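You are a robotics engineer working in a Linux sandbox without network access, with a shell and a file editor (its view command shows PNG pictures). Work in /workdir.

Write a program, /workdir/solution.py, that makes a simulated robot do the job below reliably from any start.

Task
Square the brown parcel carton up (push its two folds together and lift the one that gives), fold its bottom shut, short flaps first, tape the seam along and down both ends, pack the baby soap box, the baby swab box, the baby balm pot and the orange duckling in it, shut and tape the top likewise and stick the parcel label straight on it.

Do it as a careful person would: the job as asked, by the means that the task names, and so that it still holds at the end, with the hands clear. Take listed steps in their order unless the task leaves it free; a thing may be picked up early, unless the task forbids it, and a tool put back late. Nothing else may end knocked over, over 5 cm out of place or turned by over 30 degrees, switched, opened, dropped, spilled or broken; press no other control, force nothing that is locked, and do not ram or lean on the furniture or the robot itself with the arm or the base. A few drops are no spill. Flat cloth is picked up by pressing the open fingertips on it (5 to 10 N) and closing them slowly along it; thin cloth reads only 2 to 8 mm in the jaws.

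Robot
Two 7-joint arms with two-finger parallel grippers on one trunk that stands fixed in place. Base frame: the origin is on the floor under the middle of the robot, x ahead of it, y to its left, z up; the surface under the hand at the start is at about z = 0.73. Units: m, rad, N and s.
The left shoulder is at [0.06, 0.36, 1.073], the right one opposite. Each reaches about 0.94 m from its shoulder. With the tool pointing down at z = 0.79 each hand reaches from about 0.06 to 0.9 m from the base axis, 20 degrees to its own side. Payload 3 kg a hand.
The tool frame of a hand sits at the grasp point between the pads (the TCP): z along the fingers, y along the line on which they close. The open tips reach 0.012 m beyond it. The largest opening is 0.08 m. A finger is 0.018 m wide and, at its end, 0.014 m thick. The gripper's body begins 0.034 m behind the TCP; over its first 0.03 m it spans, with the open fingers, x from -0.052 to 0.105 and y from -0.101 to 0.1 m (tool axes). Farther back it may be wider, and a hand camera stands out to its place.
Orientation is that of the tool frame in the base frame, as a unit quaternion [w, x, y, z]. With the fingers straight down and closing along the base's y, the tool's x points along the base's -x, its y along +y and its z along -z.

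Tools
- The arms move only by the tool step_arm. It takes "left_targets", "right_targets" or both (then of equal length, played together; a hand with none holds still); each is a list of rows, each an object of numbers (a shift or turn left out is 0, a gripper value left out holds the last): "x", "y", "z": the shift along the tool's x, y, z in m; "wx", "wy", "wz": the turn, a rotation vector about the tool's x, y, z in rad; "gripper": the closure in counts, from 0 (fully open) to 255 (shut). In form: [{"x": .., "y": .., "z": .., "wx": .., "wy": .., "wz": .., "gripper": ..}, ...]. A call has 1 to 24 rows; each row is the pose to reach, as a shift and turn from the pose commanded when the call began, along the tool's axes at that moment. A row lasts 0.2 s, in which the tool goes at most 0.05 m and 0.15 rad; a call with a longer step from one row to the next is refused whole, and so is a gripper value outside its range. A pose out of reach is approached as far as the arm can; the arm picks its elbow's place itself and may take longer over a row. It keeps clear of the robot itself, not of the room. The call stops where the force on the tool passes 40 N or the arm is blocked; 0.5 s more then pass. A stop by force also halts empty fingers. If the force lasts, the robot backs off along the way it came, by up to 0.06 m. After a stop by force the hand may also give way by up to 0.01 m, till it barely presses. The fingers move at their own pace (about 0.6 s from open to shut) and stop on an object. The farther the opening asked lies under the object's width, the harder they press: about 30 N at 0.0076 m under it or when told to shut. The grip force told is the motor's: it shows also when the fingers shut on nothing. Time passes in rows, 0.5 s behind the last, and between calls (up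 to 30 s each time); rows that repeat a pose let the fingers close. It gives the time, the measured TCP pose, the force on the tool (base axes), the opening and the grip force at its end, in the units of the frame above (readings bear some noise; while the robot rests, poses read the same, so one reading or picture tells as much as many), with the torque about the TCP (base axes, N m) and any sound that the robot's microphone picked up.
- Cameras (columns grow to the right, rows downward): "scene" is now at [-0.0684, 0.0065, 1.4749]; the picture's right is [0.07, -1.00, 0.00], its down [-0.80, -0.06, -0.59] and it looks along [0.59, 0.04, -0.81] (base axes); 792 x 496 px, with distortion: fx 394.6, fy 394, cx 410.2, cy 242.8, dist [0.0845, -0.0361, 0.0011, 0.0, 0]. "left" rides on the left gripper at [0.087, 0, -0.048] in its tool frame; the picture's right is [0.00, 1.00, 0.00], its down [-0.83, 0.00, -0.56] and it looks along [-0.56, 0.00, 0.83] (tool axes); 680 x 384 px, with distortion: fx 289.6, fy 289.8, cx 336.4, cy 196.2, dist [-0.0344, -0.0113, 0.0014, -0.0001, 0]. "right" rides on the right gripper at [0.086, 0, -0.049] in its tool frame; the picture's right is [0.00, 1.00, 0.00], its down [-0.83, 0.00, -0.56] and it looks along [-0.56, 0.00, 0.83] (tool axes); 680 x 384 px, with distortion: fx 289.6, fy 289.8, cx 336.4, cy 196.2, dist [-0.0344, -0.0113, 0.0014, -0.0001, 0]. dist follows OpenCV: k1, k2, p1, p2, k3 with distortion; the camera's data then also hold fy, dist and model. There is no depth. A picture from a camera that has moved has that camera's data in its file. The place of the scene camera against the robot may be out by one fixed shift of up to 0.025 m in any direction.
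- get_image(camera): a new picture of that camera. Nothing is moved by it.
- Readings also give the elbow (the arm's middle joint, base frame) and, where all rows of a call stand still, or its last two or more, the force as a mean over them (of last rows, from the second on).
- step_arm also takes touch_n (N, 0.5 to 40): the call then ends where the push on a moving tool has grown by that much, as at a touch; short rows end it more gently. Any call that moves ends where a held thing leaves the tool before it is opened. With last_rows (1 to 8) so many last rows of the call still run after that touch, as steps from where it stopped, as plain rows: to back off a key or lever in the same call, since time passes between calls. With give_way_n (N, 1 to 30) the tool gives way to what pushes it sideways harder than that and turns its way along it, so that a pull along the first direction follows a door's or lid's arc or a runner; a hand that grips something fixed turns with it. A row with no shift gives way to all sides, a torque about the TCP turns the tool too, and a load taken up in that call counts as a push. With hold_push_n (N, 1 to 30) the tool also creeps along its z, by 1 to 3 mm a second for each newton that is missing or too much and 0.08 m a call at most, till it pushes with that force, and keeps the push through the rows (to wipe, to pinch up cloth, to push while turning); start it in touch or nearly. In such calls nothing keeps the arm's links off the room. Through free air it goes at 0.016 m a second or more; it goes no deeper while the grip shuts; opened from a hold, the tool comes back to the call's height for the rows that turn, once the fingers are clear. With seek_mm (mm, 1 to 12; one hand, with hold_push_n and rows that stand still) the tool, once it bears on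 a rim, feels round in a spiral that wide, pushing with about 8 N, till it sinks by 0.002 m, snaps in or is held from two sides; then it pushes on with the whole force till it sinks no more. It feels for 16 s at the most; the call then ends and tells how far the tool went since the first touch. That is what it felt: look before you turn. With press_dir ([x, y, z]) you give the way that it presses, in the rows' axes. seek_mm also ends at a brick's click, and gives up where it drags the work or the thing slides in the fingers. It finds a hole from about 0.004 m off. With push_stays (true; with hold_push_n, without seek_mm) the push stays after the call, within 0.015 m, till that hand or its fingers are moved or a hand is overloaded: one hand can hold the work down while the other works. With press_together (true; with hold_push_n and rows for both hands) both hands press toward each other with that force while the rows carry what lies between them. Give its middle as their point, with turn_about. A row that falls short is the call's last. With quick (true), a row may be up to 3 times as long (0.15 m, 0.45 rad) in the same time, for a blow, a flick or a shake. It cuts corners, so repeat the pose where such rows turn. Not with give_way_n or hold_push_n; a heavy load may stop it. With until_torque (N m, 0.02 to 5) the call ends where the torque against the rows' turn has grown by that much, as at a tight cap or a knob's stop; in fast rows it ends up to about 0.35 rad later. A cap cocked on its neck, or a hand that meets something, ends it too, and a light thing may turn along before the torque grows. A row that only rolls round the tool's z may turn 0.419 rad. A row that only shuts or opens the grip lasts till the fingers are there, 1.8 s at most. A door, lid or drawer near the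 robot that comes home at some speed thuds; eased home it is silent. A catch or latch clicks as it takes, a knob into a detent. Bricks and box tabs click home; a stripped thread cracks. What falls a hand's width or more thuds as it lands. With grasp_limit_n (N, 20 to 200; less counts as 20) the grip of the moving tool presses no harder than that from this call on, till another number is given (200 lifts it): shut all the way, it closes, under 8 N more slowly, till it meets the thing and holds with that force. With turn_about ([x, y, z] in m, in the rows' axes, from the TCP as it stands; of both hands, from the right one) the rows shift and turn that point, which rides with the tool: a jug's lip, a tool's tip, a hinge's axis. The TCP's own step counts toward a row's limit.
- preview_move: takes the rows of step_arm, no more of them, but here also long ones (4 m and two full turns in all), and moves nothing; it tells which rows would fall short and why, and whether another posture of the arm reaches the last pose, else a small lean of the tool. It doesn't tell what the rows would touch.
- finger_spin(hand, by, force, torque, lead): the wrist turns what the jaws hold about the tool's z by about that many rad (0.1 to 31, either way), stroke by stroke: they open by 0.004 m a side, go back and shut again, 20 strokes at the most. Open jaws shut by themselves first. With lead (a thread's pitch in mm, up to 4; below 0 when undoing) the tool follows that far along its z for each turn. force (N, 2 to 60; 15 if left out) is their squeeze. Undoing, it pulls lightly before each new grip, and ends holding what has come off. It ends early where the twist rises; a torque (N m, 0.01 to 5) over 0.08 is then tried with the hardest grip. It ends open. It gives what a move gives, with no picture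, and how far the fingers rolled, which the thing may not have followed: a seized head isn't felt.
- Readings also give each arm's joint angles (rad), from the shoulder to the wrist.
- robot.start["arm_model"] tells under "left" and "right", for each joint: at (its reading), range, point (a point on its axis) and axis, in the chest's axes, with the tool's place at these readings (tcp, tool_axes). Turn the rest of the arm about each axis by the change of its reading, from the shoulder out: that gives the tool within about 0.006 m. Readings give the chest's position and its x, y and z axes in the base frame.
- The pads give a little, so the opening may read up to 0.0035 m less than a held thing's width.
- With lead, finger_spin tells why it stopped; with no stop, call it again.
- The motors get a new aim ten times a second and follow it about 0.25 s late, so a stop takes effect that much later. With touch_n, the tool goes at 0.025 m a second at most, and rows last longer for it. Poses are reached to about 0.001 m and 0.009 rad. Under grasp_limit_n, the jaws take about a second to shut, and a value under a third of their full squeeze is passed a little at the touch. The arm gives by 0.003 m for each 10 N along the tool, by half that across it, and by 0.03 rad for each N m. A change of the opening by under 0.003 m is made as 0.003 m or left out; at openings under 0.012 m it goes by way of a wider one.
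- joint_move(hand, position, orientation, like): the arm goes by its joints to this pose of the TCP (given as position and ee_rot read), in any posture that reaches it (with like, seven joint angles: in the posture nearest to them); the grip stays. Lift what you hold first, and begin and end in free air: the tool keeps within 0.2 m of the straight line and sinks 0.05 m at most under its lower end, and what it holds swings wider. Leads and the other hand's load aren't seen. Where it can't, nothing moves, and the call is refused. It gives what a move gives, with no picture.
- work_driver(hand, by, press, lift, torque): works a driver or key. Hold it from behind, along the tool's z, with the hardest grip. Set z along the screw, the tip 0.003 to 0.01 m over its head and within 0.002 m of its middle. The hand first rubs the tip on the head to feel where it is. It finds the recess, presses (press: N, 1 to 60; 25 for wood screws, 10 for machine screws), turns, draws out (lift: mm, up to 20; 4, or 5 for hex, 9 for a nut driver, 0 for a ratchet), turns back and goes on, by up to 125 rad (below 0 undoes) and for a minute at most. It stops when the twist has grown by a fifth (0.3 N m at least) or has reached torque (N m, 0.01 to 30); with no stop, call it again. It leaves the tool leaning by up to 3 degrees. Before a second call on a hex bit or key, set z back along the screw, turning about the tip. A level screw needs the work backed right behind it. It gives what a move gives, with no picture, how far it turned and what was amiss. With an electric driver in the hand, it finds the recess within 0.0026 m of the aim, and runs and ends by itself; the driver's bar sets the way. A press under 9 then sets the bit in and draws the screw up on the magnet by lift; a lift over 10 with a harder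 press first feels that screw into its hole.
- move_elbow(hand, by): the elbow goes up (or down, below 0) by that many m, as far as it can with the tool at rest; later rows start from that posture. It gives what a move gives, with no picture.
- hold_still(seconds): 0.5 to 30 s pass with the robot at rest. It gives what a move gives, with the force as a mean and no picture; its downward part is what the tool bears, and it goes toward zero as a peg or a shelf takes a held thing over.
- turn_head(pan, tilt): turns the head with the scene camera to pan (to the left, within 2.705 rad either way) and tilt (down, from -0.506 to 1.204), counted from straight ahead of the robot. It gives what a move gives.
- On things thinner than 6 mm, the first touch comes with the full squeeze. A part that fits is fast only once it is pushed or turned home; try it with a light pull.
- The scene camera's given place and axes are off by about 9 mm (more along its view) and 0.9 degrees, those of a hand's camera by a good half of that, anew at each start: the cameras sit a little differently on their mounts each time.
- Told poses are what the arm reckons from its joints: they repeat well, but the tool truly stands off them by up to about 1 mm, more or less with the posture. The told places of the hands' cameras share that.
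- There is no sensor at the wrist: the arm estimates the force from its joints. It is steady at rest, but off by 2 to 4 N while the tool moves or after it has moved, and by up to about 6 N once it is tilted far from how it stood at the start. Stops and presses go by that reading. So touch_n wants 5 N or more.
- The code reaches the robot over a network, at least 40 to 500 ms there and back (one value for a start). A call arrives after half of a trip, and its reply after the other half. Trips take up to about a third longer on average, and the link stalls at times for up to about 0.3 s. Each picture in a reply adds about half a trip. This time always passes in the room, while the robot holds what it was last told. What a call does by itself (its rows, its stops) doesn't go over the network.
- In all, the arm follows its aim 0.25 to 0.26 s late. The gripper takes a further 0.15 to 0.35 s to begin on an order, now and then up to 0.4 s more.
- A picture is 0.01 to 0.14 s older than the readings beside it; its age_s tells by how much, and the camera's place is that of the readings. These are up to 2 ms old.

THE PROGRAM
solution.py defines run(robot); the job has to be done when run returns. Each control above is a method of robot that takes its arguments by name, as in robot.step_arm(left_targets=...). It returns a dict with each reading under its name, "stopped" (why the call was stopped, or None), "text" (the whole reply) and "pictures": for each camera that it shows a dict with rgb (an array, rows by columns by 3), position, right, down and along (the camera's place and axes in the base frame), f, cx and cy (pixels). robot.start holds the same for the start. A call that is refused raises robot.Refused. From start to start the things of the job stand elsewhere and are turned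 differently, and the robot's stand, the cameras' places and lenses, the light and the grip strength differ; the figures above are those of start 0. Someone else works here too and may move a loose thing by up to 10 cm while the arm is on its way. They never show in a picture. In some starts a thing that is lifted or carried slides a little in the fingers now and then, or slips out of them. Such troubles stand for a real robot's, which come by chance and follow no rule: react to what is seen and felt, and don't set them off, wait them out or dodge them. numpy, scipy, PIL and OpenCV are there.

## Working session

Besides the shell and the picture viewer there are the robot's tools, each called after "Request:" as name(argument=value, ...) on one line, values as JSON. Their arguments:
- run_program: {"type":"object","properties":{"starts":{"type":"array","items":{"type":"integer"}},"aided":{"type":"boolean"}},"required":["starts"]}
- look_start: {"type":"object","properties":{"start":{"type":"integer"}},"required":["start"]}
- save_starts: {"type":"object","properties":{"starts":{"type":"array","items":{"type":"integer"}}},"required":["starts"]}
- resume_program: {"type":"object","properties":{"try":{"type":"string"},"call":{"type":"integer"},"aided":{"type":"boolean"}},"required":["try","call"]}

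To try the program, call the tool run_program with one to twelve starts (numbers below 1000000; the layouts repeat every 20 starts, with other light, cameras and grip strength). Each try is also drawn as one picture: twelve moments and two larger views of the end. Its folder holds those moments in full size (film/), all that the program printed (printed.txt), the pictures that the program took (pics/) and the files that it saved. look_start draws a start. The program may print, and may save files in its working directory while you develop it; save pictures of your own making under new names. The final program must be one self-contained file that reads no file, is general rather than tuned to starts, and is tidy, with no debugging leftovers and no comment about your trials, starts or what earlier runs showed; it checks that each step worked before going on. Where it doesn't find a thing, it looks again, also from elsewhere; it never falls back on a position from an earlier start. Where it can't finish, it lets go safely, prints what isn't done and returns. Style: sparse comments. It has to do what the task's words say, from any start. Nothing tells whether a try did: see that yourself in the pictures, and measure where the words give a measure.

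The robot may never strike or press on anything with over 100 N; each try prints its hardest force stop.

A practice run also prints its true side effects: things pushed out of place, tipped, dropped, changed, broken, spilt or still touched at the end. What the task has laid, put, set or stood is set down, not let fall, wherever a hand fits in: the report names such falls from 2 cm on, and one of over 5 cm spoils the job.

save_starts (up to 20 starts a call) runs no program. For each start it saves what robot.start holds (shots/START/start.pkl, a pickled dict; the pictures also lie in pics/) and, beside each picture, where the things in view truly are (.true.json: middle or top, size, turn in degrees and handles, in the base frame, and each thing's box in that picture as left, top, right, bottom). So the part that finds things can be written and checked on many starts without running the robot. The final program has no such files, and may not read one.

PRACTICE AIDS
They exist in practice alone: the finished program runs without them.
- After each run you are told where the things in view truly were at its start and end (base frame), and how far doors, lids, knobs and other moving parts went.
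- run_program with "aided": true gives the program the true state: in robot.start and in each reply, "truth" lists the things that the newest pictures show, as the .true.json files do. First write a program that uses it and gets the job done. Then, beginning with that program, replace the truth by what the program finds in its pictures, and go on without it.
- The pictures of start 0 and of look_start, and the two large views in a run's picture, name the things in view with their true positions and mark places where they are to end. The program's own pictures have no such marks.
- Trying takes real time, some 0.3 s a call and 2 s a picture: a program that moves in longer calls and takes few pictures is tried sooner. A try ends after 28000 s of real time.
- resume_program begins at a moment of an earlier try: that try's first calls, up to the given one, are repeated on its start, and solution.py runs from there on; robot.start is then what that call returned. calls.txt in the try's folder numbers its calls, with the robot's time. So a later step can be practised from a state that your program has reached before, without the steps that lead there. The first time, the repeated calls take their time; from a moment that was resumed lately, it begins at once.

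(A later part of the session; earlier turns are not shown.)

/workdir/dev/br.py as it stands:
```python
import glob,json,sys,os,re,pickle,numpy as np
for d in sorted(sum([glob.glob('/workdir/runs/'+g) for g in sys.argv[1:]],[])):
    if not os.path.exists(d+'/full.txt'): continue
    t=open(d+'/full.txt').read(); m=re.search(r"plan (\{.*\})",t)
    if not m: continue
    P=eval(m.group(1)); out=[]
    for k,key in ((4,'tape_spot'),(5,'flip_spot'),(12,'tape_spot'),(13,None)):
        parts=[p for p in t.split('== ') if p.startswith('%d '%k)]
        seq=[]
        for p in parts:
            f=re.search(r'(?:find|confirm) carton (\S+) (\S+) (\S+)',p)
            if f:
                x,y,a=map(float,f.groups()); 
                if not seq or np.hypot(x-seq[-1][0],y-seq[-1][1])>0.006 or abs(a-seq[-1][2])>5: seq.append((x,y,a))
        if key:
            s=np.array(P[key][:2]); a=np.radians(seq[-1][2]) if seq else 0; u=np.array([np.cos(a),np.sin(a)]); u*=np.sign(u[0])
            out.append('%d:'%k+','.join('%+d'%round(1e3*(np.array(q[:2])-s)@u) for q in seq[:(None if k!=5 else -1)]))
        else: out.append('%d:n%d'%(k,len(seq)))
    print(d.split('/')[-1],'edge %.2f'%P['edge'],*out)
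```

Request:
run_program(starts=[2,11,12,19,55,68], aided=true)

```text
start 2: the program ran to its end; ended at 1145 s after 516 calls; force stops 1, the hardest at 40 N; side effects: none; picture: runs/106_start2/film.png
truly, at the start (base frame, m): brown parcel carton middle [0.546, -0.271, 0.732], turned 28.0 degrees; baby soap box middle [0.502, 0.198, 0.754], turned 25.0 degrees; brown parcel carton inside top [0.57, -0.315, 0.808], turned 28.0 degrees; baby swab box middle [0.639, 0.177, 0.759], turned 35.0 degrees; baby balm pot middle [0.547, 0.122, 0.758], turned -59.0 degrees; orange duckling middle [0.594, 0.253, 0.761], turned -129.0 degrees; parcel label middle [0.81, 0.045, 0.805], turned -84.0 degrees; gift board middle [0.571, 0.189, 0.734], turned -59.0 degrees; brown parcel carton left wall middle [0.52, -0.285, 0.738], turned to 2.0 degrees (shut 90.0, open 0.0); brown parcel carton left top flap middle [0.477, -0.206, 0.738], turned to 0.0 degrees (shut 90.0, open 0.0); brown parcel carton left bottom flap middle [0.562, -0.365, 0.738], turned to 0.0 degrees (shut 90.0, open 0.0); brown parcel carton front top flap middle [0.502, -0.189, 0.732], turned to 0.0 degrees (shut 90.0, open 0.0); brown parcel carton front bottom flap middle [0.591, -0.354, 0.732], turned to 0.0 degrees (shut 90.0, open 0.0); label feeder middle [0.836, 0.048, 0.767], turned -84.0 degrees; brown parcel carton back top flap middle [0.634, -0.118, 0.741], turned to 0.0 degrees (shut 90.0, open 0.0); brown parcel carton right top flap middle [0.662, -0.107, 0.734], turned to -0.0 degrees (shut 90.0, open 0.0)
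truly, at the end (base frame, m): brown parcel carton middle [0.425, -0.104, 0.861], turned -149.0 degrees; baby soap box middle [0.502, 0.198, 0.754], turned 25.0 degrees; brown parcel carton inside top [0.464, -0.17, 0.911], turned -149.0 degrees; baby swab box middle [0.639, 0.177, 0.759], turned 35.0 degrees; baby balm pot middle [0.547, 0.122, 0.758], turned -59.0 degrees; orange duckling middle [0.594, 0.253, 0.761], turned -129.0 degrees; parcel label middle [0.81, 0.045, 0.805], turned -84.0 degrees; brown parcel carton left bottom flap middle [0.522, -0.135, 0.913], turned to 89.9 degrees (shut 90.0, open 0.0); brown parcel carton back bottom flap middle [0.482, -0.204, 0.917], turned to 90.2 degrees (shut 90.0, open 0.0); brown parcel carton left wall middle [0.555, -0.116, 0.861], turned to 89.5 degrees (shut 90.0, open 0.0); brown parcel carton front bottom flap middle [0.444, -0.137, 0.917], turned to 90.2 degrees (shut 90.0, open 0.0); brown parcel carton back wall middle [0.502, -0.237, 0.861], turned to 90.5 degrees (shut 90.0, open 0.0); brown parcel carton right bottom flap middle [0.404, -0.206, 0.913], turned to 89.9 degrees (shut 90.0, open 0.0); brown parcel carton left top flap middle [0.556, -0.116, 0.772], turned to -1.3 degrees (shut 90.0, open 0.0); brown parcel carton right wall middle [0.371, -0.225, 0.861], turned to 89.5 degrees (shut 90.0, open 0.0); brown parcel carton front top flap middle [0.425, -0.104, 0.768], turned to 0.6 degrees (shut 90.0, open 0.0)
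truly, parts that move: brown parcel carton left wall turns from 90 (shut) to 0 (open) degrees: 2 at the start, 2 to 135 on the way, 89.5 at the end; brown parcel carton left top flap turns from 90 (shut) to 0 (open) degrees: 0 at the start, -1.6 to 0 on the way, -1.3 at the end; brown parcel carton left bottom flap turns from 90 (shut) to 0 (open) degrees: 0 at the start, 0 to 113.5 on the way, 89.9 at the end; brown parcel carton front top flap turns from 90 (shut) to 0 (open) degrees: 0 at the start, -0.1 to 2.1 on the way, 0.6 at the end; brown parcel carton front bottom flap turns from 90 (shut) to 0 (open) degrees: 0 at the start, -0.7 to 90.3 on the way, 90.2 at the end; brown parcel carton back top flap turns from 90 (shut) to 0 (open) degrees: 0 at the start, -0.5 to 2 on the way, 1.4 at the end; brown parcel carton right top flap turns from 90 (shut) to 0 (open) degrees: -0 at the start, -0.1 to 0.8 on the way, 0.8 at the end; brown parcel carton back wall turns from 90 (shut) to 0 (open) degrees: 178 at the start, 45 to 178 on the way, 90.5 at the end
  ! 315 seal:1399>tape:1430 ['heard: thud']
DROP out [ 0.68 -0.19  1.12]
While trying to tape the bottom: dropped
    at 316 step:1770 seal:1399 tape:1430 roll:1425 move:176 drop:17
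While trying to tape the bottom: the gun is not in the hand
    at 338 step:1770 seal:1393 lay_gun:975 tip_over:1029
While trying to tape the bottom: stopped in row 2 (right hand): the force on the tool passed its limit at 40 N (the readings are from after the stop); the commanded pose is now the measured one
    at 400 step:1770 seal:1393 lay_gun:977 drag:1055 move:185
done 4 call 516 t=1144

start 11: the program ran to its end; ended at 856 s after 390 calls; force stops 0; side effects: none; picture: runs/106_start11/film.png
truly, at the start (base frame, m): baby soap box middle [0.389, 0.242, 0.754], turned -36.0 degrees; brown parcel carton inside top [0.442, -0.311, 0.808], turned 48.0 degrees; baby swab box middle [0.439, 0.113, 0.759], turned -26.0 degrees; baby balm pot middle [0.346, 0.166, 0.758], turned -120.0 degrees; orange duckling middle [0.482, 0.189, 0.761], turned 170.0 degrees; parcel label middle [0.624, 0.173, 0.805], turned -110.0 degrees; brown parcel carton back bottom flap middle [0.576, -0.229, 0.741], turned to 0.0 degrees (shut 90.0, open 0.0); brown parcel carton front bottom flap middle [0.475, -0.341, 0.732], turned to 0.0 degrees (shut 90.0, open 0.0); brown parcel carton left bottom flap middle [0.452, -0.36, 0.738], turned to 0.0 degrees (shut 90.0, open 0.0); gift board middle [0.416, 0.177, 0.734], turned -120.0 degrees; label feeder middle [0.649, 0.164, 0.767], turned -110.0 degrees; brown parcel carton back wall middle [0.506, -0.166, 0.741], turned to 178.0 degrees (shut 90.0, open 0.0); brown parcel carton left wall middle [0.385, -0.3, 0.738], turned to 2.0 degrees (shut 90.0, open 0.0); blue tape gun middle [0.461, -0.536, 0.759], turned -3.0 degrees; parcel leaflet middle [0.825, -0.217, 0.863], turned -107.0 degrees; brown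 parcel carton back top flap middle [0.436, -0.104, 0.741], turned to 0.0 degrees (shut 90.0, open 0.0)
truly, at the end (base frame, m): brown parcel carton middle [0.425, -0.103, 0.861], turned -150.0 degrees; baby soap box middle [0.389, 0.242, 0.754], turned -36.0 degrees; brown parcel carton inside top [0.463, -0.169, 0.911], turned -150.0 degrees; baby swab box middle [0.439, 0.113, 0.759], turned -26.0 degrees; baby balm pot middle [0.346, 0.166, 0.758], turned -120.0 degrees; orange duckling middle [0.482, 0.189, 0.761], turned 170.0 degrees; parcel label middle [0.624, 0.173, 0.805], turned -110.0 degrees; brown parcel carton left bottom flap middle [0.522, -0.136, 0.913], turned to 89.7 degrees (shut 90.0, open 0.0); brown parcel carton back bottom flap middle [0.481, -0.204, 0.918], turned to 89.4 degrees (shut 90.0, open 0.0); brown parcel carton left wall middle [0.555, -0.117, 0.861], turned to 89.4 degrees (shut 90.0, open 0.0); brown parcel carton front bottom flap middle [0.444, -0.136, 0.918], turned to 89.4 degrees (shut 90.0, open 0.0); brown parcel carton back wall middle [0.499, -0.237, 0.861], turned to 90.6 degrees (shut 90.0, open 0.0); brown parcel carton right bottom flap middle [0.403, -0.204, 0.913], turned to 89.7 degrees (shut 90.0, open 0.0); brown parcel carton left top flap middle [0.556, -0.117, 0.772], turned to -1.3 degrees (shut 90.0, open 0.0); brown parcel carton right wall middle [0.369, -0.223, 0.861], turned to 89.4 degrees (shut 90.0, open 0.0); brown parcel carton front top flap middle [0.425, -0.103, 0.768], turned to 1.5 degrees (shut 90.0, open 0.0)
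truly, parts that move: brown parcel carton back bottom flap turns from 90 (shut) to 0 (open) degrees: 0 at the start, -25.1 to 90.3 on the way, 89.4 at the end; brown parcel carton front bottom flap turns from 90 (shut) to 0 (open) degrees: 0 at the start, -0.1 to 90.3 on the way, 89.4 at the end; brown parcel carton left bottom flap turns from 90 (shut) to 0 (open) degrees: 0 at the start, 0 to 113.1 on the way, 89.7 at the end; brown parcel carton back wall turns from 90 (shut) to 0 (open) degrees: 178 at the start, 45 to 178 on the way, 90.6 at the end; brown parcel carton left wall turns from 90 (shut) to 0 (open) degrees: 2 at the start, 2 to 135 on the way, 89.4 at the end; brown parcel carton back top flap turns from 90 (shut) to 0 (open) degrees: 0 at the start, -1.1 to 1.7 on the way, 1.5 at the end; brown parcel carton left top flap turns from 90 (shut) to 0 (open) degrees: 0 at the start, -1.7 to 0 on the way, -1.3 at the end; brown parcel carton front top flap turns from 90 (shut) to 0 (open) degrees: 0 at the start, -0.5 to 2.4 on the way, 1.5 at the end
While trying to tape the bottom: stopped in row 5 (right hand): the held thing left the tool; the commanded pose is now the measured one
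    at 198 step:1770 seal:1398 take_gun:993 move:185
  ! 237 seal:1399>tape:1430 ['heard: thud']
DROP out [ 0.63 -0.39  1.08]
While trying to tape the bottom: dropped
    at 238 step:1770 seal:1399 tape:1430 roll:1425 move:176 drop:17
done 4 call 390 t=855

start 12: the program ran to its end; ended at 1183 s after 534 calls; force stops 0; side effects: none; picture: runs/106_start12/film.png
truly, at the start (base frame, m): brown parcel carton middle [0.473, -0.128, 0.732], turned 40.0 degrees; baby soap box middle [0.451, 0.334, 0.754], turned -73.0 degrees; brown parcel carton inside top [0.505, -0.166, 0.808], turned 40.0 degrees; baby swab box middle [0.411, 0.202, 0.759], turned -63.0 degrees; baby balm pot middle [0.37, 0.301, 0.758], turned -157.0 degrees; orange duckling middle [0.492, 0.236, 0.761], turned 133.0 degrees; parcel label middle [0.708, 0.15, 0.805], turned -100.0 degrees; gift board middle [0.432, 0.267, 0.734], turned -157.0 degrees; brown parcel carton left bottom flap middle [0.508, -0.216, 0.738], turned to 0.0 degrees (shut 90.0, open 0.0); brown parcel carton front bottom flap middle [0.533, -0.2, 0.732], turned to 0.0 degrees (shut 90.0, open 0.0); label feeder middle [0.734, 0.146, 0.767], turned -100.0 degrees; brown parcel carton left wall middle [0.45, -0.148, 0.738], turned to 2.0 degrees (shut 90.0, open 0.0); brown parcel carton back bottom flap middle [0.648, -0.103, 0.741], turned to 0.0 degrees (shut 90.0, open 0.0); blue tape gun middle [0.47, -0.471, 0.759], turned 16.0 degrees; brown parcel carton back top flap middle [0.527, 0.04, 0.741], turned to 0.0 degrees (shut 90.0, open 0.0); brown parcel carton back wall middle [0.587, -0.031, 0.741], turned to 178.0 degrees (shut 90.0, open 0.0)
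truly, at the end (base frame, m): brown parcel carton middle [0.43, -0.101, 0.861], turned -151.0 degrees; baby soap box middle [0.451, 0.334, 0.754], turned -73.0 degrees; brown parcel carton inside top [0.468, -0.168, 0.911], turned -151.0 degrees; baby swab box middle [0.411, 0.202, 0.759], turned -63.0 degrees; baby balm pot middle [0.37, 0.301, 0.758], turned -157.0 degrees; orange duckling middle [0.492, 0.236, 0.761], turned 133.0 degrees; parcel label middle [0.708, 0.15, 0.805], turned -100.0 degrees; brown parcel carton left bottom flap middle [0.528, -0.134, 0.913], turned to 89.9 degrees (shut 90.0, open 0.0); brown parcel carton back bottom flap middle [0.487, -0.202, 0.917], turned to 90.1 degrees (shut 90.0, open 0.0); brown parcel carton left wall middle [0.561, -0.116, 0.861], turned to 89.8 degrees (shut 90.0, open 0.0); brown parcel carton front bottom flap middle [0.449, -0.134, 0.917], turned to 90.2 degrees (shut 90.0, open 0.0); brown parcel carton back wall middle [0.506, -0.235, 0.861], turned to 90.2 degrees (shut 90.0, open 0.0); brown parcel carton right bottom flap middle [0.408, -0.202, 0.913], turned to 89.9 degrees (shut 90.0, open 0.0); brown parcel carton left top flap middle [0.562, -0.115, 0.772], turned to -1.3 degrees (shut 90.0, open 0.0); brown parcel carton right wall middle [0.375, -0.221, 0.861], turned to 89.8 degrees (shut 90.0, open 0.0); brown parcel carton front top flap middle [0.431, -0.101, 0.768], turned to 0.9 degrees (shut 90.0, open 0.0)
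truly, parts that move: brown parcel carton left bottom flap turns from 90 (shut) to 0 (open) degrees: 0 at the start, 0 to 114 on the way, 89.9 at the end; brown parcel carton front bottom flap turns from 90 (shut) to 0 (open) degrees: 0 at the start, -1.3 to 90.3 on the way, 90.2 at the end; brown parcel carton left wall turns from 90 (shut) to 0 (open) degrees: 2 at the start, 2 to 135 on the way, 89.8 at the end; brown parcel carton back bottom flap turns from 90 (shut) to 0 (open) degrees: 0 at the start, -14.3 to 90.3 on the way, 90.1 at the end; brown parcel carton back top flap turns from 90 (shut) to 0 (open) degrees: 0 at the start, -0.5 to 2.1 on the way, 1.5 at the end; brown parcel carton back wall turns from 90 (shut) to 0 (open) degrees: 178 at the start, 45 to 178 on the way, 90.2 at the end; brown parcel carton left top flap turns from 90 (shut) to 0 (open) degrees: 0 at the start, -1.6 to 0 on the way, -1.3 at the end; brown parcel carton front top flap turns from 90 (shut) to 0 (open) degrees: 0 at the start, -0.1 to 2.1 on the way, 0.9 at the end
DROP out [ 0.59 -0.44  1.03]
While trying to tape the bottom: dropped
    at 222 step:1770 seal:1399 tape:1430 roll:1425 move:176 drop:17
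  ! 368 seal:1399>tape:1430 ['heard: thud']
While trying to tape the bottom: stopped in row 12 (right hand): the held thing left the tool; the commanded pose is now the measured one
    at 368 step:1770 seal:1399 tape:1430 roll:1425 move:185
done 4 call 534 t=1182

start 19: the program ran to its end; ended at 866 s after 375 calls; force stops 0; side effects: none; picture: runs/106_start19/film.png
truly, at the start (base frame, m): brown parcel carton middle [0.496, -0.112, 0.732], turned 0.0 degrees; baby soap box middle [0.394, 0.339, 0.754], turned 5.0 degrees; brown parcel carton inside top [0.496, -0.162, 0.808], turned 0.0 degrees; baby swab box middle [0.516, 0.272, 0.759], turned 15.0 degrees; baby balm pot middle [0.411, 0.252, 0.758], turned -79.0 degrees; orange duckling middle [0.5, 0.359, 0.761], turned -149.0 degrees; parcel label middle [0.673, 0.147, 0.805], turned -67.0 degrees; brown parcel carton left bottom flap middle [0.466, -0.202, 0.738], turned to 0.0 degrees (shut 90.0, open 0.0); brown parcel carton left wall middle [0.465, -0.112, 0.738], turned to 2.0 degrees (shut 90.0, open 0.0); brown parcel carton front bottom flap middle [0.496, -0.206, 0.732], turned to 0.0 degrees (shut 90.0, open 0.0); brown parcel carton back bottom flap middle [0.646, -0.206, 0.741], turned to 0.0 degrees (shut 90.0, open 0.0); brown parcel carton back wall middle [0.645, -0.112, 0.741], turned to 178.0 degrees (shut 90.0, open 0.0); brown parcel carton left top flap middle [0.465, -0.022, 0.738], turned to 0.0 degrees (shut 90.0, open 0.0); gift board middle [0.457, 0.307, 0.734], turned -79.0 degrees; brown parcel carton front top flap middle [0.495, -0.018, 0.732], turned to 0.0 degrees (shut 90.0, open 0.0); blue tape gun middle [0.467, -0.401, 0.759], turned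 -7.0 degrees
truly, at the end (base frame, m): brown parcel carton middle [0.434, -0.101, 0.861], turned -150.0 degrees; baby soap box middle [0.394, 0.339, 0.754], turned 5.0 degrees; brown parcel carton inside top [0.473, -0.167, 0.911], turned -150.0 degrees; baby swab box middle [0.516, 0.272, 0.759], turned 15.0 degrees; baby balm pot middle [0.411, 0.252, 0.758], turned -79.0 degrees; orange duckling middle [0.5, 0.359, 0.761], turned -149.0 degrees; parcel label middle [0.673, 0.147, 0.805], turned -67.0 degrees; brown parcel carton left bottom flap middle [0.531, -0.133, 0.913], turned to 89.9 degrees (shut 90.0, open 0.0); brown parcel carton back bottom flap middle [0.491, -0.201, 0.917], turned to 90.2 degrees (shut 90.0, open 0.0); brown parcel carton left wall middle [0.565, -0.114, 0.861], turned to 89.6 degrees (shut 90.0, open 0.0); brown parcel carton front bottom flap middle [0.453, -0.134, 0.917], turned to 90.2 degrees (shut 90.0, open 0.0); brown parcel carton back wall middle [0.511, -0.234, 0.861], turned to 90.4 degrees (shut 90.0, open 0.0); brown parcel carton right bottom flap middle [0.413, -0.202, 0.913], turned to 89.9 degrees (shut 90.0, open 0.0); brown parcel carton left top flap middle [0.565, -0.113, 0.772], turned to -1.3 degrees (shut 90.0, open 0.0); brown parcel carton right wall middle [0.38, -0.221, 0.861], turned to 89.6 degrees (shut 90.0, open 0.0); brown parcel carton front top flap middle [0.434, -0.101, 0.768], turned to 0.6 degrees (shut 90.0, open 0.0)
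truly, parts that move: brown parcel carton left bottom flap turns from 90 (shut) to 0 (open) degrees: 0 at the start, 0 to 112.7 on the way, 89.9 at the end; brown parcel carton left wall turns from 90 (shut) to 0 (open) degrees: 2 at the start, 2 to 135 on the way, 89.6 at the end; brown parcel carton front bottom flap turns from 90 (shut) to 0 (open) degrees: 0 at the start, -0.1 to 90.3 on the way, 90.2 at the end; brown parcel carton back bottom flap turns from 90 (shut) to 0 (open) degrees: 0 at the start, -16.3 to 90.3 on the way, 90.2 at the end; brown parcel carton back wall turns from 90 (shut) to 0 (open) degrees: 178 at the start, 45 to 178 on the way, 90.4 at the end; brown parcel carton left top flap turns from 90 (shut) to 0 (open) degrees: 0 at the start, -1.7 to 0 on the way, -1.3 at the end; brown parcel carton front top flap turns from 90 (shut) to 0 (open) degrees: 0 at the start, -0.2 to 2.2 on the way, 0.6 at the end; brown parcel carton back top flap turns from 90 (shut) to 0 (open) degrees: 0 at the start, -0.7 to 2 on the way, 1.4 at the end
  ! 221 seal:1399>tape:1430 ['heard: thud']
DROP out [ 0.68 -0.25  1.12]
While trying to tape the bottom: dropped
    at 222 step:1770 seal:1399 tape:1430 roll:1425 move:176 drop:17
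done 4 call 375 t=866

start 55: the program ran to its end; ended at 733 s after 357 calls; force stops 0; side effects: none; picture: runs/106_start55/film.png
truly, at the start (base frame, m): brown parcel carton middle [0.494, -0.199, 0.732], turned -15.0 degrees; baby soap box middle [0.432, 0.116, 0.754], turned 23.0 degrees; brown parcel carton inside top [0.481, -0.247, 0.808], turned -15.0 degrees; baby swab box middle [0.568, 0.09, 0.759], turned 33.0 degrees; baby balm pot middle [0.474, 0.039, 0.758], turned -61.0 degrees; orange duckling middle [0.525, 0.167, 0.761], turned -131.0 degrees; parcel label middle [0.747, 0.16, 0.805], turned -65.0 degrees; gift board middle [0.501, 0.105, 0.734], turned -61.0 degrees; brown parcel carton left bottom flap middle [0.441, -0.278, 0.738], turned to 0.0 degrees (shut 90.0, open 0.0); brown parcel carton front bottom flap middle [0.469, -0.29, 0.732], turned to 0.0 degrees (shut 90.0, open 0.0); brown parcel carton left wall middle [0.465, -0.191, 0.738], turned to 2.0 degrees (shut 90.0, open 0.0); brown parcel carton left top flap middle [0.489, -0.104, 0.738], turned to 0.0 degrees (shut 90.0, open 0.0); brown parcel carton front top flap middle [0.519, -0.109, 0.732], turned to 0.0 degrees (shut 90.0, open 0.0); brown parcel carton back bottom flap middle [0.614, -0.329, 0.741], turned to 0.0 degrees (shut 90.0, open 0.0); blue tape gun middle [0.565, -0.462, 0.759], turned -15.0 degrees; brown parcel carton back wall middle [0.639, -0.239, 0.741], turned to 178.0 degrees (shut 90.0, open 0.0)
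truly, at the end (base frame, m): brown parcel carton middle [0.437, -0.116, 0.861], turned -152.0 degrees; baby soap box middle [0.432, 0.116, 0.754], turned 23.0 degrees; brown parcel carton inside top [0.472, -0.184, 0.911], turned -152.0 degrees; baby swab box middle [0.568, 0.09, 0.759], turned 33.0 degrees; baby balm pot middle [0.474, 0.039, 0.758], turned -61.0 degrees; orange duckling middle [0.525, 0.167, 0.761], turned -131.0 degrees; parcel label middle [0.747, 0.16, 0.805], turned -65.0 degrees; brown parcel carton left bottom flap middle [0.533, -0.152, 0.913], turned to 89.8 degrees (shut 90.0, open 0.0); brown parcel carton back bottom flap middle [0.489, -0.218, 0.917], turned to 90.1 degrees (shut 90.0, open 0.0); brown parcel carton left wall middle [0.567, -0.135, 0.861], turned to 89.6 degrees (shut 90.0, open 0.0); brown parcel carton front bottom flap middle [0.454, -0.15, 0.917], turned to 90.1 degrees (shut 90.0, open 0.0); brown parcel carton back wall middle [0.507, -0.252, 0.861], turned to 90.4 degrees (shut 90.0, open 0.0); brown parcel carton right bottom flap middle [0.411, -0.216, 0.913], turned to 89.8 degrees (shut 90.0, open 0.0); brown parcel carton left top flap middle [0.567, -0.134, 0.772], turned to -1.3 degrees (shut 90.0, open 0.0); brown parcel carton right wall middle [0.377, -0.234, 0.861], turned to 89.6 degrees (shut 90.0, open 0.0); brown parcel carton front top flap middle [0.437, -0.117, 0.768], turned to 1.2 degrees (shut 90.0, open 0.0)
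truly, parts that move: brown parcel carton left bottom flap turns from 90 (shut) to 0 (open) degrees: 0 at the start, 0 to 112.5 on the way, 89.8 at the end; brown parcel carton front bottom flap turns from 90 (shut) to 0 (open) degrees: 0 at the start, -0.7 to 90.3 on the way, 90.1 at the end; brown parcel carton left wall turns from 90 (shut) to 0 (open) degrees: 2 at the start, 2 to 135 on the way, 89.6 at the end; brown parcel carton left top flap turns from 90 (shut) to 0 (open) degrees: 0 at the start, -1.6 to 0 on the way, -1.3 at the end; brown parcel carton front top flap turns from 90 (shut) to 0 (open) degrees: 0 at the start, -0.4 to 2.8 on the way, 1.2 at the end; brown parcel carton back bottom flap turns from 90 (shut) to 0 (open) degrees: 0 at the start, -24.4 to 90.3 on the way, 90.1 at the end; brown parcel carton back wall turns from 90 (shut) to 0 (open) degrees: 178 at the start, 45 to 178 on the way, 90.4 at the end; brown parcel carton back top flap turns from 90 (shut) to 0 (open) degrees: 0 at the start, -0.9 to 2 on the way, 1.4 at the end
  ! 204 seal:1399>tape:1430 ['heard: thud']
DROP out [ 0.67 -0.31  1.12]
While trying to tape the bottom: dropped
    at 205 step:1770 seal:1399 tape:1430 roll:1425 move:176 drop:17
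done 4 call 357 t=733

start 68: the program ran to its end; ended at 889 s after 397 calls; force stops 0; side effects: none; picture: runs/106_start68/film.png
truly, at the start (base frame, m): brown parcel carton middle [0.467, -0.281, 0.732], turned -15.0 degrees; baby soap box middle [0.479, 0.072, 0.754], turned 152.0 degrees; brown parcel carton inside top [0.454, -0.329, 0.808], turned -15.0 degrees; baby swab box middle [0.413, 0.193, 0.759], turned 162.0 degrees; baby balm pot middle [0.512, 0.153, 0.758], turned 68.0 degrees; orange duckling middle [0.38, 0.112, 0.761], turned -2.0 degrees; parcel label middle [0.717, 0.096, 0.805], turned -85.0 degrees; brown parcel carton left wall middle [0.438, -0.273, 0.738], turned to 2.0 degrees (shut 90.0, open 0.0); brown parcel carton left bottom flap middle [0.414, -0.36, 0.738], turned to 0.0 degrees (shut 90.0, open 0.0); brown parcel carton front bottom flap middle [0.442, -0.372, 0.732], turned to 0.0 degrees (shut 90.0, open 0.0); brown parcel carton left top flap middle [0.461, -0.186, 0.738], turned to 0.0 degrees (shut 90.0, open 0.0); brown parcel carton front top flap middle [0.491, -0.191, 0.732], turned to 0.0 degrees (shut 90.0, open 0.0); brown parcel carton back wall middle [0.611, -0.321, 0.741], turned to 178.0 degrees (shut 90.0, open 0.0); gift board middle [0.444, 0.132, 0.734], turned 68.0 degrees; brown parcel carton back bottom flap middle [0.587, -0.411, 0.741], turned to 0.0 degrees (shut 90.0, open 0.0); label feeder middle [0.743, 0.098, 0.767], turned -85.0 degrees
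truly, at the end (base frame, m): brown parcel carton middle [0.434, -0.099, 0.861], turned -150.0 degrees; baby soap box middle [0.479, 0.072, 0.754], turned 152.0 degrees; brown parcel carton inside top [0.473, -0.166, 0.911], turned -150.0 degrees; baby swab box middle [0.413, 0.193, 0.759], turned 162.0 degrees; baby balm pot middle [0.512, 0.153, 0.758], turned 68.0 degrees; orange duckling middle [0.38, 0.112, 0.761], turned -2.0 degrees; parcel label middle [0.717, 0.096, 0.805], turned -85.0 degrees; blue tape gun middle [0.758, -0.251, 0.81], turned -143.0 degrees; parcel leaflet middle [0.893, -0.278, 0.863], turned -80.0 degrees; brown parcel carton back bottom flap middle [0.497, -0.209, 0.944], turned to 45.9 degrees (shut 90.0, open 0.0); brown parcel carton left bottom flap middle [0.531, -0.131, 0.915], turned to 87.4 degrees (shut 90.0, open 0.0); brown parcel carton left wall middle [0.565, -0.112, 0.861], turned to 89.5 degrees (shut 90.0, open 0.0); brown parcel carton back wall middle [0.511, -0.233, 0.861], turned to 90.5 degrees (shut 90.0, open 0.0); brown parcel carton front bottom flap middle [0.449, -0.126, 0.94], turned to 52.4 degrees (shut 90.0, open 0.0); brown parcel carton right bottom flap middle [0.413, -0.201, 0.915], turned to 86.9 degrees (shut 90.0, open 0.0); brown parcel carton left top flap middle [0.565, -0.112, 0.772], turned to -1.3 degrees (shut 90.0, open 0.0)
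truly, parts that move: brown parcel carton left wall turns from 90 (shut) to 0 (open) degrees: 2 at the start, 2 to 135 on the way, 89.5 at the end; brown parcel carton left bottom flap turns from 90 (shut) to 0 (open) degrees: 0 at the start, 0 to 112.5 on the way, 87.4 at the end; brown parcel carton front bottom flap turns from 90 (shut) to 0 (open) degrees: 0 at the start, -0.3 to 90.3 on the way, 52.4 at the end; brown parcel carton left top flap turns from 90 (shut) to 0 (open) degrees: 0 at the start, -1.7 to 0 on the way, -1.3 at the end; brown parcel carton front top flap turns from 90 (shut) to 0 (open) degrees: 0 at the start, -0.3 to 2.2 on the way, 1.4 at the end; brown parcel carton back wall turns from 90 (shut) to 0 (open) degrees: 178 at the start, 45 to 178 on the way, 90.5 at the end; brown parcel carton back bottom flap turns from 90 (shut) to 0 (open) degrees: 0 at the start, -15.1 to 90.3 on the way, 45.9 at the end; brown parcel carton back top flap turns from 90 (shut) to 0 (open) degrees: 0 at the start, -0.6 to 1.9 on the way, 0.5 at the end
  ! 221 seal:1399>tape:1430 ['heard: thud']
DROP out [ 0.68 -0.28  1.12]
While trying to tape the bottom: dropped
    at 222 step:1770 seal:1399 tape:1430 roll:1425 move:176 drop:17
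While trying to tape the bottom: the tape gun is not to be found
    at 259 step:1770 seal:1393 lay_gun:969 find2:1736 find:798
While trying to tape the bottom: the tape gun is not to be found
    at 293 step:1770 seal:1393 lay_gun:969 find2:1736 find:798
While trying to tape the bottom: the tape gun is not to be found
    at 327 step:1770 seal:1393 lay_gun:969 find2:1736 find:798
While trying to tape the bottom: the tape gun is not to be found
    at 361 step:1770 seal:1393 lay_gun:969 find2:1736 find:798
While trying to tape the bottom: the tape gun is not to be found
    at 395 step:1770 seal:1393 lay_gun:969 find2:1736 find:798
```

```bash
cd /workdir && ls && wc -l src/*.py solution.py && cat mk.sh && ls runs | tail -20
```

```text
__pycache__
dev
mk.sh
old
pics
runs
shots
solution.py
src
src_079
src_087
src_090
src_095
src_098
src_099
src_106
st19
start0
   262 src/a_core.py
   113 src/aid.py
   546 src/b_see.py
   817 src/c_job.py
    25 src/d_run.py
   129 src/shadow.py
  1782 solution.py
  3674 total
#!/bin/bash
# mk.sh FIRST LAST MAXSET [STATE.pkl]     or: mk.sh final
cd /workdir
if [ "$1" = final ]; then cat src/a_core.py src/b_see.py src/c_job.py src/d_run.py > solution.py
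else
  ST=None; BASE=0
  if [ -n "$4" ]; then ST="'$(base64 -w0 $4)'"; BASE=$(basename $4 .pkl | cut -d_ -f3); echo "resume at call $BASE"; fi
  { cat src/a_core.py src/b_see.py src/c_job.py src/d_run.py src/shadow.py; echo "FIRST, LAST, MAXSET, BASE = $1, $2, $3, $BASE"; echo "STATE = $ST"; echo "HOOK = '$(echo "$HOOK" | base64 -w0)'"; } > solution.py
fi
python3 -m py_compile solution.py
099_start138
100_start126
101_start126
102_start126
103_start131
104_start0
104_start1
104_start10
104_start12
104_start17
104_start19
104_start2
104_start5
105_start10
106_start11
106_start12
106_start19
106_start2
106_start55
106_start68
```

```bash
cd /workdir && python3 dev/bo.py '106*' 2>&1 | tail -20; python3 dev/br.py '106*' 2>&1 | tail -20
```

```text
106_start11 touch x 0.268 lz 0.7434 rz 0.7519 F [21, 20, 30, 30, 34, 34] Fz 5 [3.6, 4.3, 4.8] fold 0.277 edge 0.238 cz 0.732 tilt 0 -> 0 [31.2]
106_start12 none  x 0.288 lz 0.7432 rz 0.7514 F [20, 20, 29, 32, 35, 34] Fz 6 [3.5, 4.6, 4.8] fold 0.297 edge 0.286 cz 0.732 tilt 0 -> 0 [28.5]
106_start19 touch x 0.293 lz 0.7427 rz 0.7515 F [20, 19, 31, 31, 33, 33] Fz 3 [2.0, 4.4, 4.6] fold 0.302 edge 0.286 cz 0.732 tilt 0 -> 0 [28.8]
106_start2 touch x 0.390 lz 0.7425 rz 0.7515 F [20, 22, 28, 32, 30, 32] Fz 6 [2.0, 4.8, 5.0] fold 0.399 edge 0.386 cz 0.732 tilt 0 -> 0 [30.7]
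106_start55 touch x 0.343 lz 0.7426 rz 0.7526 F [20, 23, 29, 31, 32, 35] Fz 5 [3.9, 4.6, 4.9] fold 0.352 edge 0.336 cz 0.732 tilt 0 -> 0 [29.0]
106_start68 none  x 0.293 lz 0.7434 rz 0.7522 F [20, 20, 30, 32, 33, 34] Fz 5 [3.6, 4.8, 5.1] fold 0.302 edge 0.286 cz 0.732 tilt 0 -> 0 [31.5]
106_start11 edge 0.24 4:+4,-10 5: 12: 13:n0
106_start12 edge 0.29 4:+8,-18,-3 5: 12: 13:n0
106_start19 edge 0.29 4:+5,-12,-1 5: 12: 13:n0
106_start2 edge 0.39 4:+34,-65,-20,+38,-19,+62,+16,-9 5: 12: 13:n0
106_start55 edge 0.34 4:+0,-8 5: 12: 13:n0
106_start68 edge 0.29 4:+5,-17,+1 5: 12: 13:n0
```

```bash
cd /workdir && cat src/a_core.py src/d_run.py
```

```text
"""Set up a flat carton, tape it, pack four gifts, tape it shut and label it."""
import itertools
from contextlib import contextmanager, suppress

import cv2
import numpy as np
from scipy import ndimage
from scipy.optimize import least_squares
from scipy.spatial.transform import Rotation

X, Y, Z = np.eye(3)
SIDE = {'left': 1, 'right': -1}
OPEN, SHUT = 0, 255
TABLE = 0.73
TIP = 0.012                     # fingertips beyond the TCP
CLEAR = 1.08                    # TCP height at which a hand passes over everything
BOARD = 0.008                   # thickness of the gift board
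FOUND = 0.5                     # share of an outline that has to agree with the pictures
PATIENCE = 6                    # setbacks after which a stage is given up
SURVEY = {                      # x, y, yaw and tilt of the hand
    'right': ((0.45, -0.55, 0, 24), (0.45, -0.2, 0, 0), (0.52, 0.02, 40, 0), (0.55, 0.04, 90, 15), (0.6, 0, 170, 25),
              (0.55, 0, -55, 20)),
    'left': ((0.45, 0.25, 0, 18), (0.45, 0.1, 0, 0), (0.5, 0.2, -45, -5), (0.55, 0.15, -90, 15), (0.62, 0.15, -170, 25),
             (0.56, 0.1, 60, 20))}


class Setback(Exception):
    """A step did not go as planned."""


class Slip(Setback):
    """What was held has left the fingers."""


class NoWay(Setback):
    """The arm found no way by its joints."""


def vec(*a):
    return np.array(a, float)


def unit(v):
    return v / np.linalg.norm(v)


def sin(deg):
    return np.sin(np.radians(deg))


def cos(deg):
    return np.cos(np.radians(deg))


def bearing(v):
    return np.degrees(np.arctan2(v[1], v[0]))


def wrap(deg, about=0.0, period=360.0):
    return about + (deg - about + period / 2) % period - period / 2


def rot(axis, deg):
    return Rotation.from_rotvec(unit(axis) * np.radians(deg)).as_matrix()


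def frame(z, x):
    z = unit(z)
    x = unit(x - z * (x @ z))
    return np.column_stack([x, np.cross(z, x), z])


def down(yaw, tilt=0.0):
    """Fingers down, the camera on the side opposite to yaw; tilt raises the camera."""
    return rot(Z, yaw) @ np.diag([-1.0, 1, -1]) @ rot(Y, tilt)


def by_tips(point, R):
    return point - TIP * R[:, 2], R


def shifted(pose, by):
    return pose[0] + by, pose[1]


def at_height(pose, z):
    return vec(pose[0][0], pose[0][1], z), pose[1]


def counts(opening):
    return int(np.clip(255 * (1 - opening / 0.08), OPEN, SHUT))


def yaw_and_lean(R):
    axis = np.cross(-Z, R[:, 2])
    lean = axis * np.arccos(np.clip(-R[2, 2], -1, 1)) / max(np.linalg.norm(axis), 1e-9)
    return bearing(-(Rotation.from_rotvec(-lean).as_matrix() @ R)[:, 0]), lean


def azimuth(hand, p):
    return bearing(p - vec(0.06, 0.36 * SIDE[hand], 0))


def wrist_roll(hand, pose):
    """About what the wrist's last joint reads at pose, in degrees."""
    return wrap(SIDE[hand] * (yaw_and_lean(pose[1])[0] - azimuth(hand, pose[0])), -45)


def easier_half(hand, point, yaw):
    """The turn, none or half, that keeps the wrist farther from its stops."""
    return min((0, 180), key=lambda turn: abs(wrist_roll(hand, (point, down(yaw + turn))) + 45))


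def posture(hand, pose):
    """With the elbow up: the way out from the shoulder, the wrist's distance from it, and the wrist's bend in rad."""
    z = pose[1][:, 2]
    flange = pose[0] - 0.21 * z - vec(0.06, 0.36 * SIDE[hand], 1.073)
    out = unit(flange * (1, 1, 0))
    pitch = np.arctan2(z @ out, -z[2])
    far, high = flange @ out - 0.088 * np.cos(pitch), flange[2] - 0.088 * np.sin(pitch)
    reach = np.hypot(far, high)
    forearm = np.arccos(min(1, (0.0475 + reach ** 2) / (0.786 * reach))) + 0.21 - np.arctan2(high, far)
    return out, reach, np.pi / 2 - pitch - forearm


def within_reach(hand, pose, nearest=0.0):
    out, reach, _ = posture(hand, pose)
    return shifted(pose, 1.1 * (np.clip(reach, nearest, 0.7) - reach) * out)


class Arms:
    """Moves in the base frame. A pose is (position, rotation matrix)."""

    def __init__(self, robot):
        self.robot = robot
        self.now = robot.start
        self.aim = {h: self.pose(h) for h in SIDE}

    def pose(self, hand):
        w, x, y, z = self.now[hand + '_ee_rot']
        return vec(*self.now[hand + '_position']), Rotation.from_quat([x, y, z, w]).as_matrix()

    def force(self, hand):
        return vec(*self.now[hand + '_wrist_force'])

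    def opening(self, hand):
        return self.now[hand + '_opening']

    def wait(self, seconds=0.5):
        self.now = self.robot.hold_still(seconds=seconds)

    def grip(self, hand, value, limit=200):
        self.now = self.robot.step_arm(**{hand + '_targets': [{'gripper': value}] * 2}, grasp_limit_n=limit)
        if self.now['stopped']:
            self.aim[hand] = self.pose(hand)
        return self.opening(hand)

    def move(self, ways, speed=0.2, spin=35, grip=None, **options):
        """Take each hand through its poses (m/s, deg/s). True if a touch ended the move."""
        ways = {h: w if isinstance(w, list) else [w] for h, w in ways.items()}
        rows = {h: [] for h in ways}
        last = dict(self.aim)
        for poses in zip(*ways.values()):
            steps = {h: (p - last[h][0], Rotation.from_matrix(last[h][1].T @ R).as_rotvec())
                     for h, (p, R) in zip(ways, poses)}
            seconds = max(max(np.linalg.norm(d) / speed, np.linalg.norm(r) / np.radians(spin))
                          for d, r in steps.values())
            n = max(1, int(np.ceil(seconds / 0.2 - 1e-6)))
            for h, (d, r) in steps.items():
                p, R = last[h]
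                rows[h] += [(p + d * i / n, R @ Rotation.from_rotvec(r * i / n).as_matrix()) for i in range(1, n + 1)]
                last[h] = rows[h][-1]
        for first in range(0, len(next(iter(rows.values()))), 24):
            part = {h: r[first:first + 24] for h, r in rows.items()}
            targets = {h + '_targets': [self.row(h, pose, grip) for pose in r] for h, r in part.items()}
            self.now = self.robot.step_arm(**targets, **options)
            short = 'out of reach' in self.now['text']
            for h in ways:
                self.aim[h] = self.pose(h) if short or self.now['stopped'] else part[h][-1]
            if short:
                raise Setback(next(line for line in self.now['text'].split('\n') if 'out of reach' in line))
            if self.now['stopped']:
                if 'touch_n' in options and 'as was asked' in self.now['stopped']:
                    return True
                raise (Slip if 'left the tool' in self.now['stopped'] else Setback)(self.now['stopped'])
        return False

    def row(self, hand, pose, grip):
        p, R = self.aim[hand]
        step = np.r_[R.T @ (pose[0] - p), Rotation.from_matrix(R.T @ pose[1]).as_rotvec()]
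        row = dict(zip(('x', 'y', 'z', 'wx', 'wy', 'wz'), map(float, step)))
        value = grip.get(hand) if isinstance(grip, dict) else grip
        return row if value is None else dict(row, gripper=value)

    def rise(self, hands, height, **options):
        low = {h: within_reach(h, at_height(self.aim[h], height)) for h in hands if self.aim[h][0][2] < height - 0.002}
        if low:
            self.move(low, **options)

    def carry(self, hand, pose, height, **options):
        """Up to height, across without winding the wrist past its stops, and down onto pose."""
        self.rise([hand], height, **options)
        (p0, R0), (p1, R1) = self.aim[hand], at_height(pose, max(height, pose[0][2]))
        (y0, lean0), (y1, lean1) = yaw_and_lean(R0), yaw_and_lean(R1)
        y0, y1 = (azimuth(hand, p) + SIDE[hand] * wrist_roll(hand, (p, R)) for p, R in ((p0, R0), (p1, R1)))
        self.move({hand: [(p0 + (p1 - p0) * f, Rotation.from_rotvec(lean0 + (lean1 - lean0) * f).as_matrix()
                           @ down(y0 + (y1 - y0) * f)) for f in np.linspace(0, 1, 7)[1:]] + [pose]}, **options)

    def travel(self, goals, height=CLEAR, grip=None, **options):
        """Empty hands: up to height, across by the joints, and down onto the goals."""
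        self.rise(goals, height)
        for hand in sorted(goals, key=lambda h: SIDE[h] * self.aim[h][0][1] - 0.17 * (h == 'right')):
            goal = goals[hand]
            above = within_reach(hand, at_height(goal, max(height, goal[0][2])))
            try:
                self.fly(hand, above)
            except NoWay:
                self.carry(hand, above, height)
                self.fly(hand, above)
        if grip is not None or any(np.linalg.norm(goal[0] - self.aim[h][0]) > 0.001 for h, goal in goals.items()):
            self.move(goals, grip=grip, **options)

    def fly(self, hand, pose, like=None):
        """Go by the joints, through free air, into the posture nearest to like (elbow up if left out)."""
        turn = -SIDE[hand] * np.radians(azimuth(hand, pose[0]))
        like = like or (turn, 0, 0, 2.2, 0, 1.0, np.radians(wrist_roll(hand, pose)))
        x, y, z, w = map(float, Rotation.from_matrix(pose[1]).as_quat())
        try:
            self.now = self.robot.joint_move(hand=hand, position=[float(c) for c in pose[0]],
                                             orientation=[w, x, y, z], like=[float(q) for q in like])
        except self.robot.Refused as refusal:
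            raise NoWay(str(refusal))
        self.aim[hand] = self.pose(hand) if self.now['stopped'] else pose
        if self.now['stopped']:
            raise Setback(self.now['stopped'])

    @contextmanager
    def clamping(self, lowest=np.inf):
        """The hands hold something between them. After a setback they set it down and move apart."""
        try:
            yield
        except Setback:
            left, right = (self.aim[h][0] for h in SIDE)
            if left[2] > lowest:
                self.move({h: shifted(self.aim[h], (lowest - left[2]) * Z) for h in SIDE}, speed=0.025, touch_n=8)
            apart = 0.035 * unit((left - right) * (1, 1, 0))
            self.move({h: shifted(self.aim[h], s * apart) for h, s in SIDE.items()}, speed=0.03)
            raise

    def withdraw(self):
        """Lift both hands away from wherever they are, first apart if one arm lies under the other."""
        try:
            self.rise(SIDE, CLEAR, speed=0.1)
        except Setback as setback:
            if 'other arm' in str(setback):
                self.move({h: shifted(self.aim[h], 0.12 * s * Y) for h, s in SIDE.items()}, speed=0.1)
        self.rest()

    def rest(self, *hands):
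        """Lift the hands away to the sides."""
        goals = {h: (vec(0.42, 0.5 if h == 'left' else -0.62, 1.12), down(0)) for h in hands or SIDE}
        self.travel({h: g for h, g in goals.items() if np.linalg.norm(g[0] - self.aim[h][0]) > 0.01})


def carry_out(job, what, stage):
    setbacks = 0
    for _ in range(16):
        try:
            if stage():
                return True
        except Exception as setback:
            print('While trying to %s: %s' % (what, setback))
            setbacks += 1
            job.let_go()
            if setbacks == PATIENCE:
                break
    return False


def run(robot):
    job = Job(robot)
    stages = job.stages()
    for k, (what, stage) in enumerate(stages):
        if not carry_out(job, what, stage):
            print('Not done:', '; '.join(what for what, _ in stages[k:]))
            return
    print('The parcel is packed, taped and labelled.')
```

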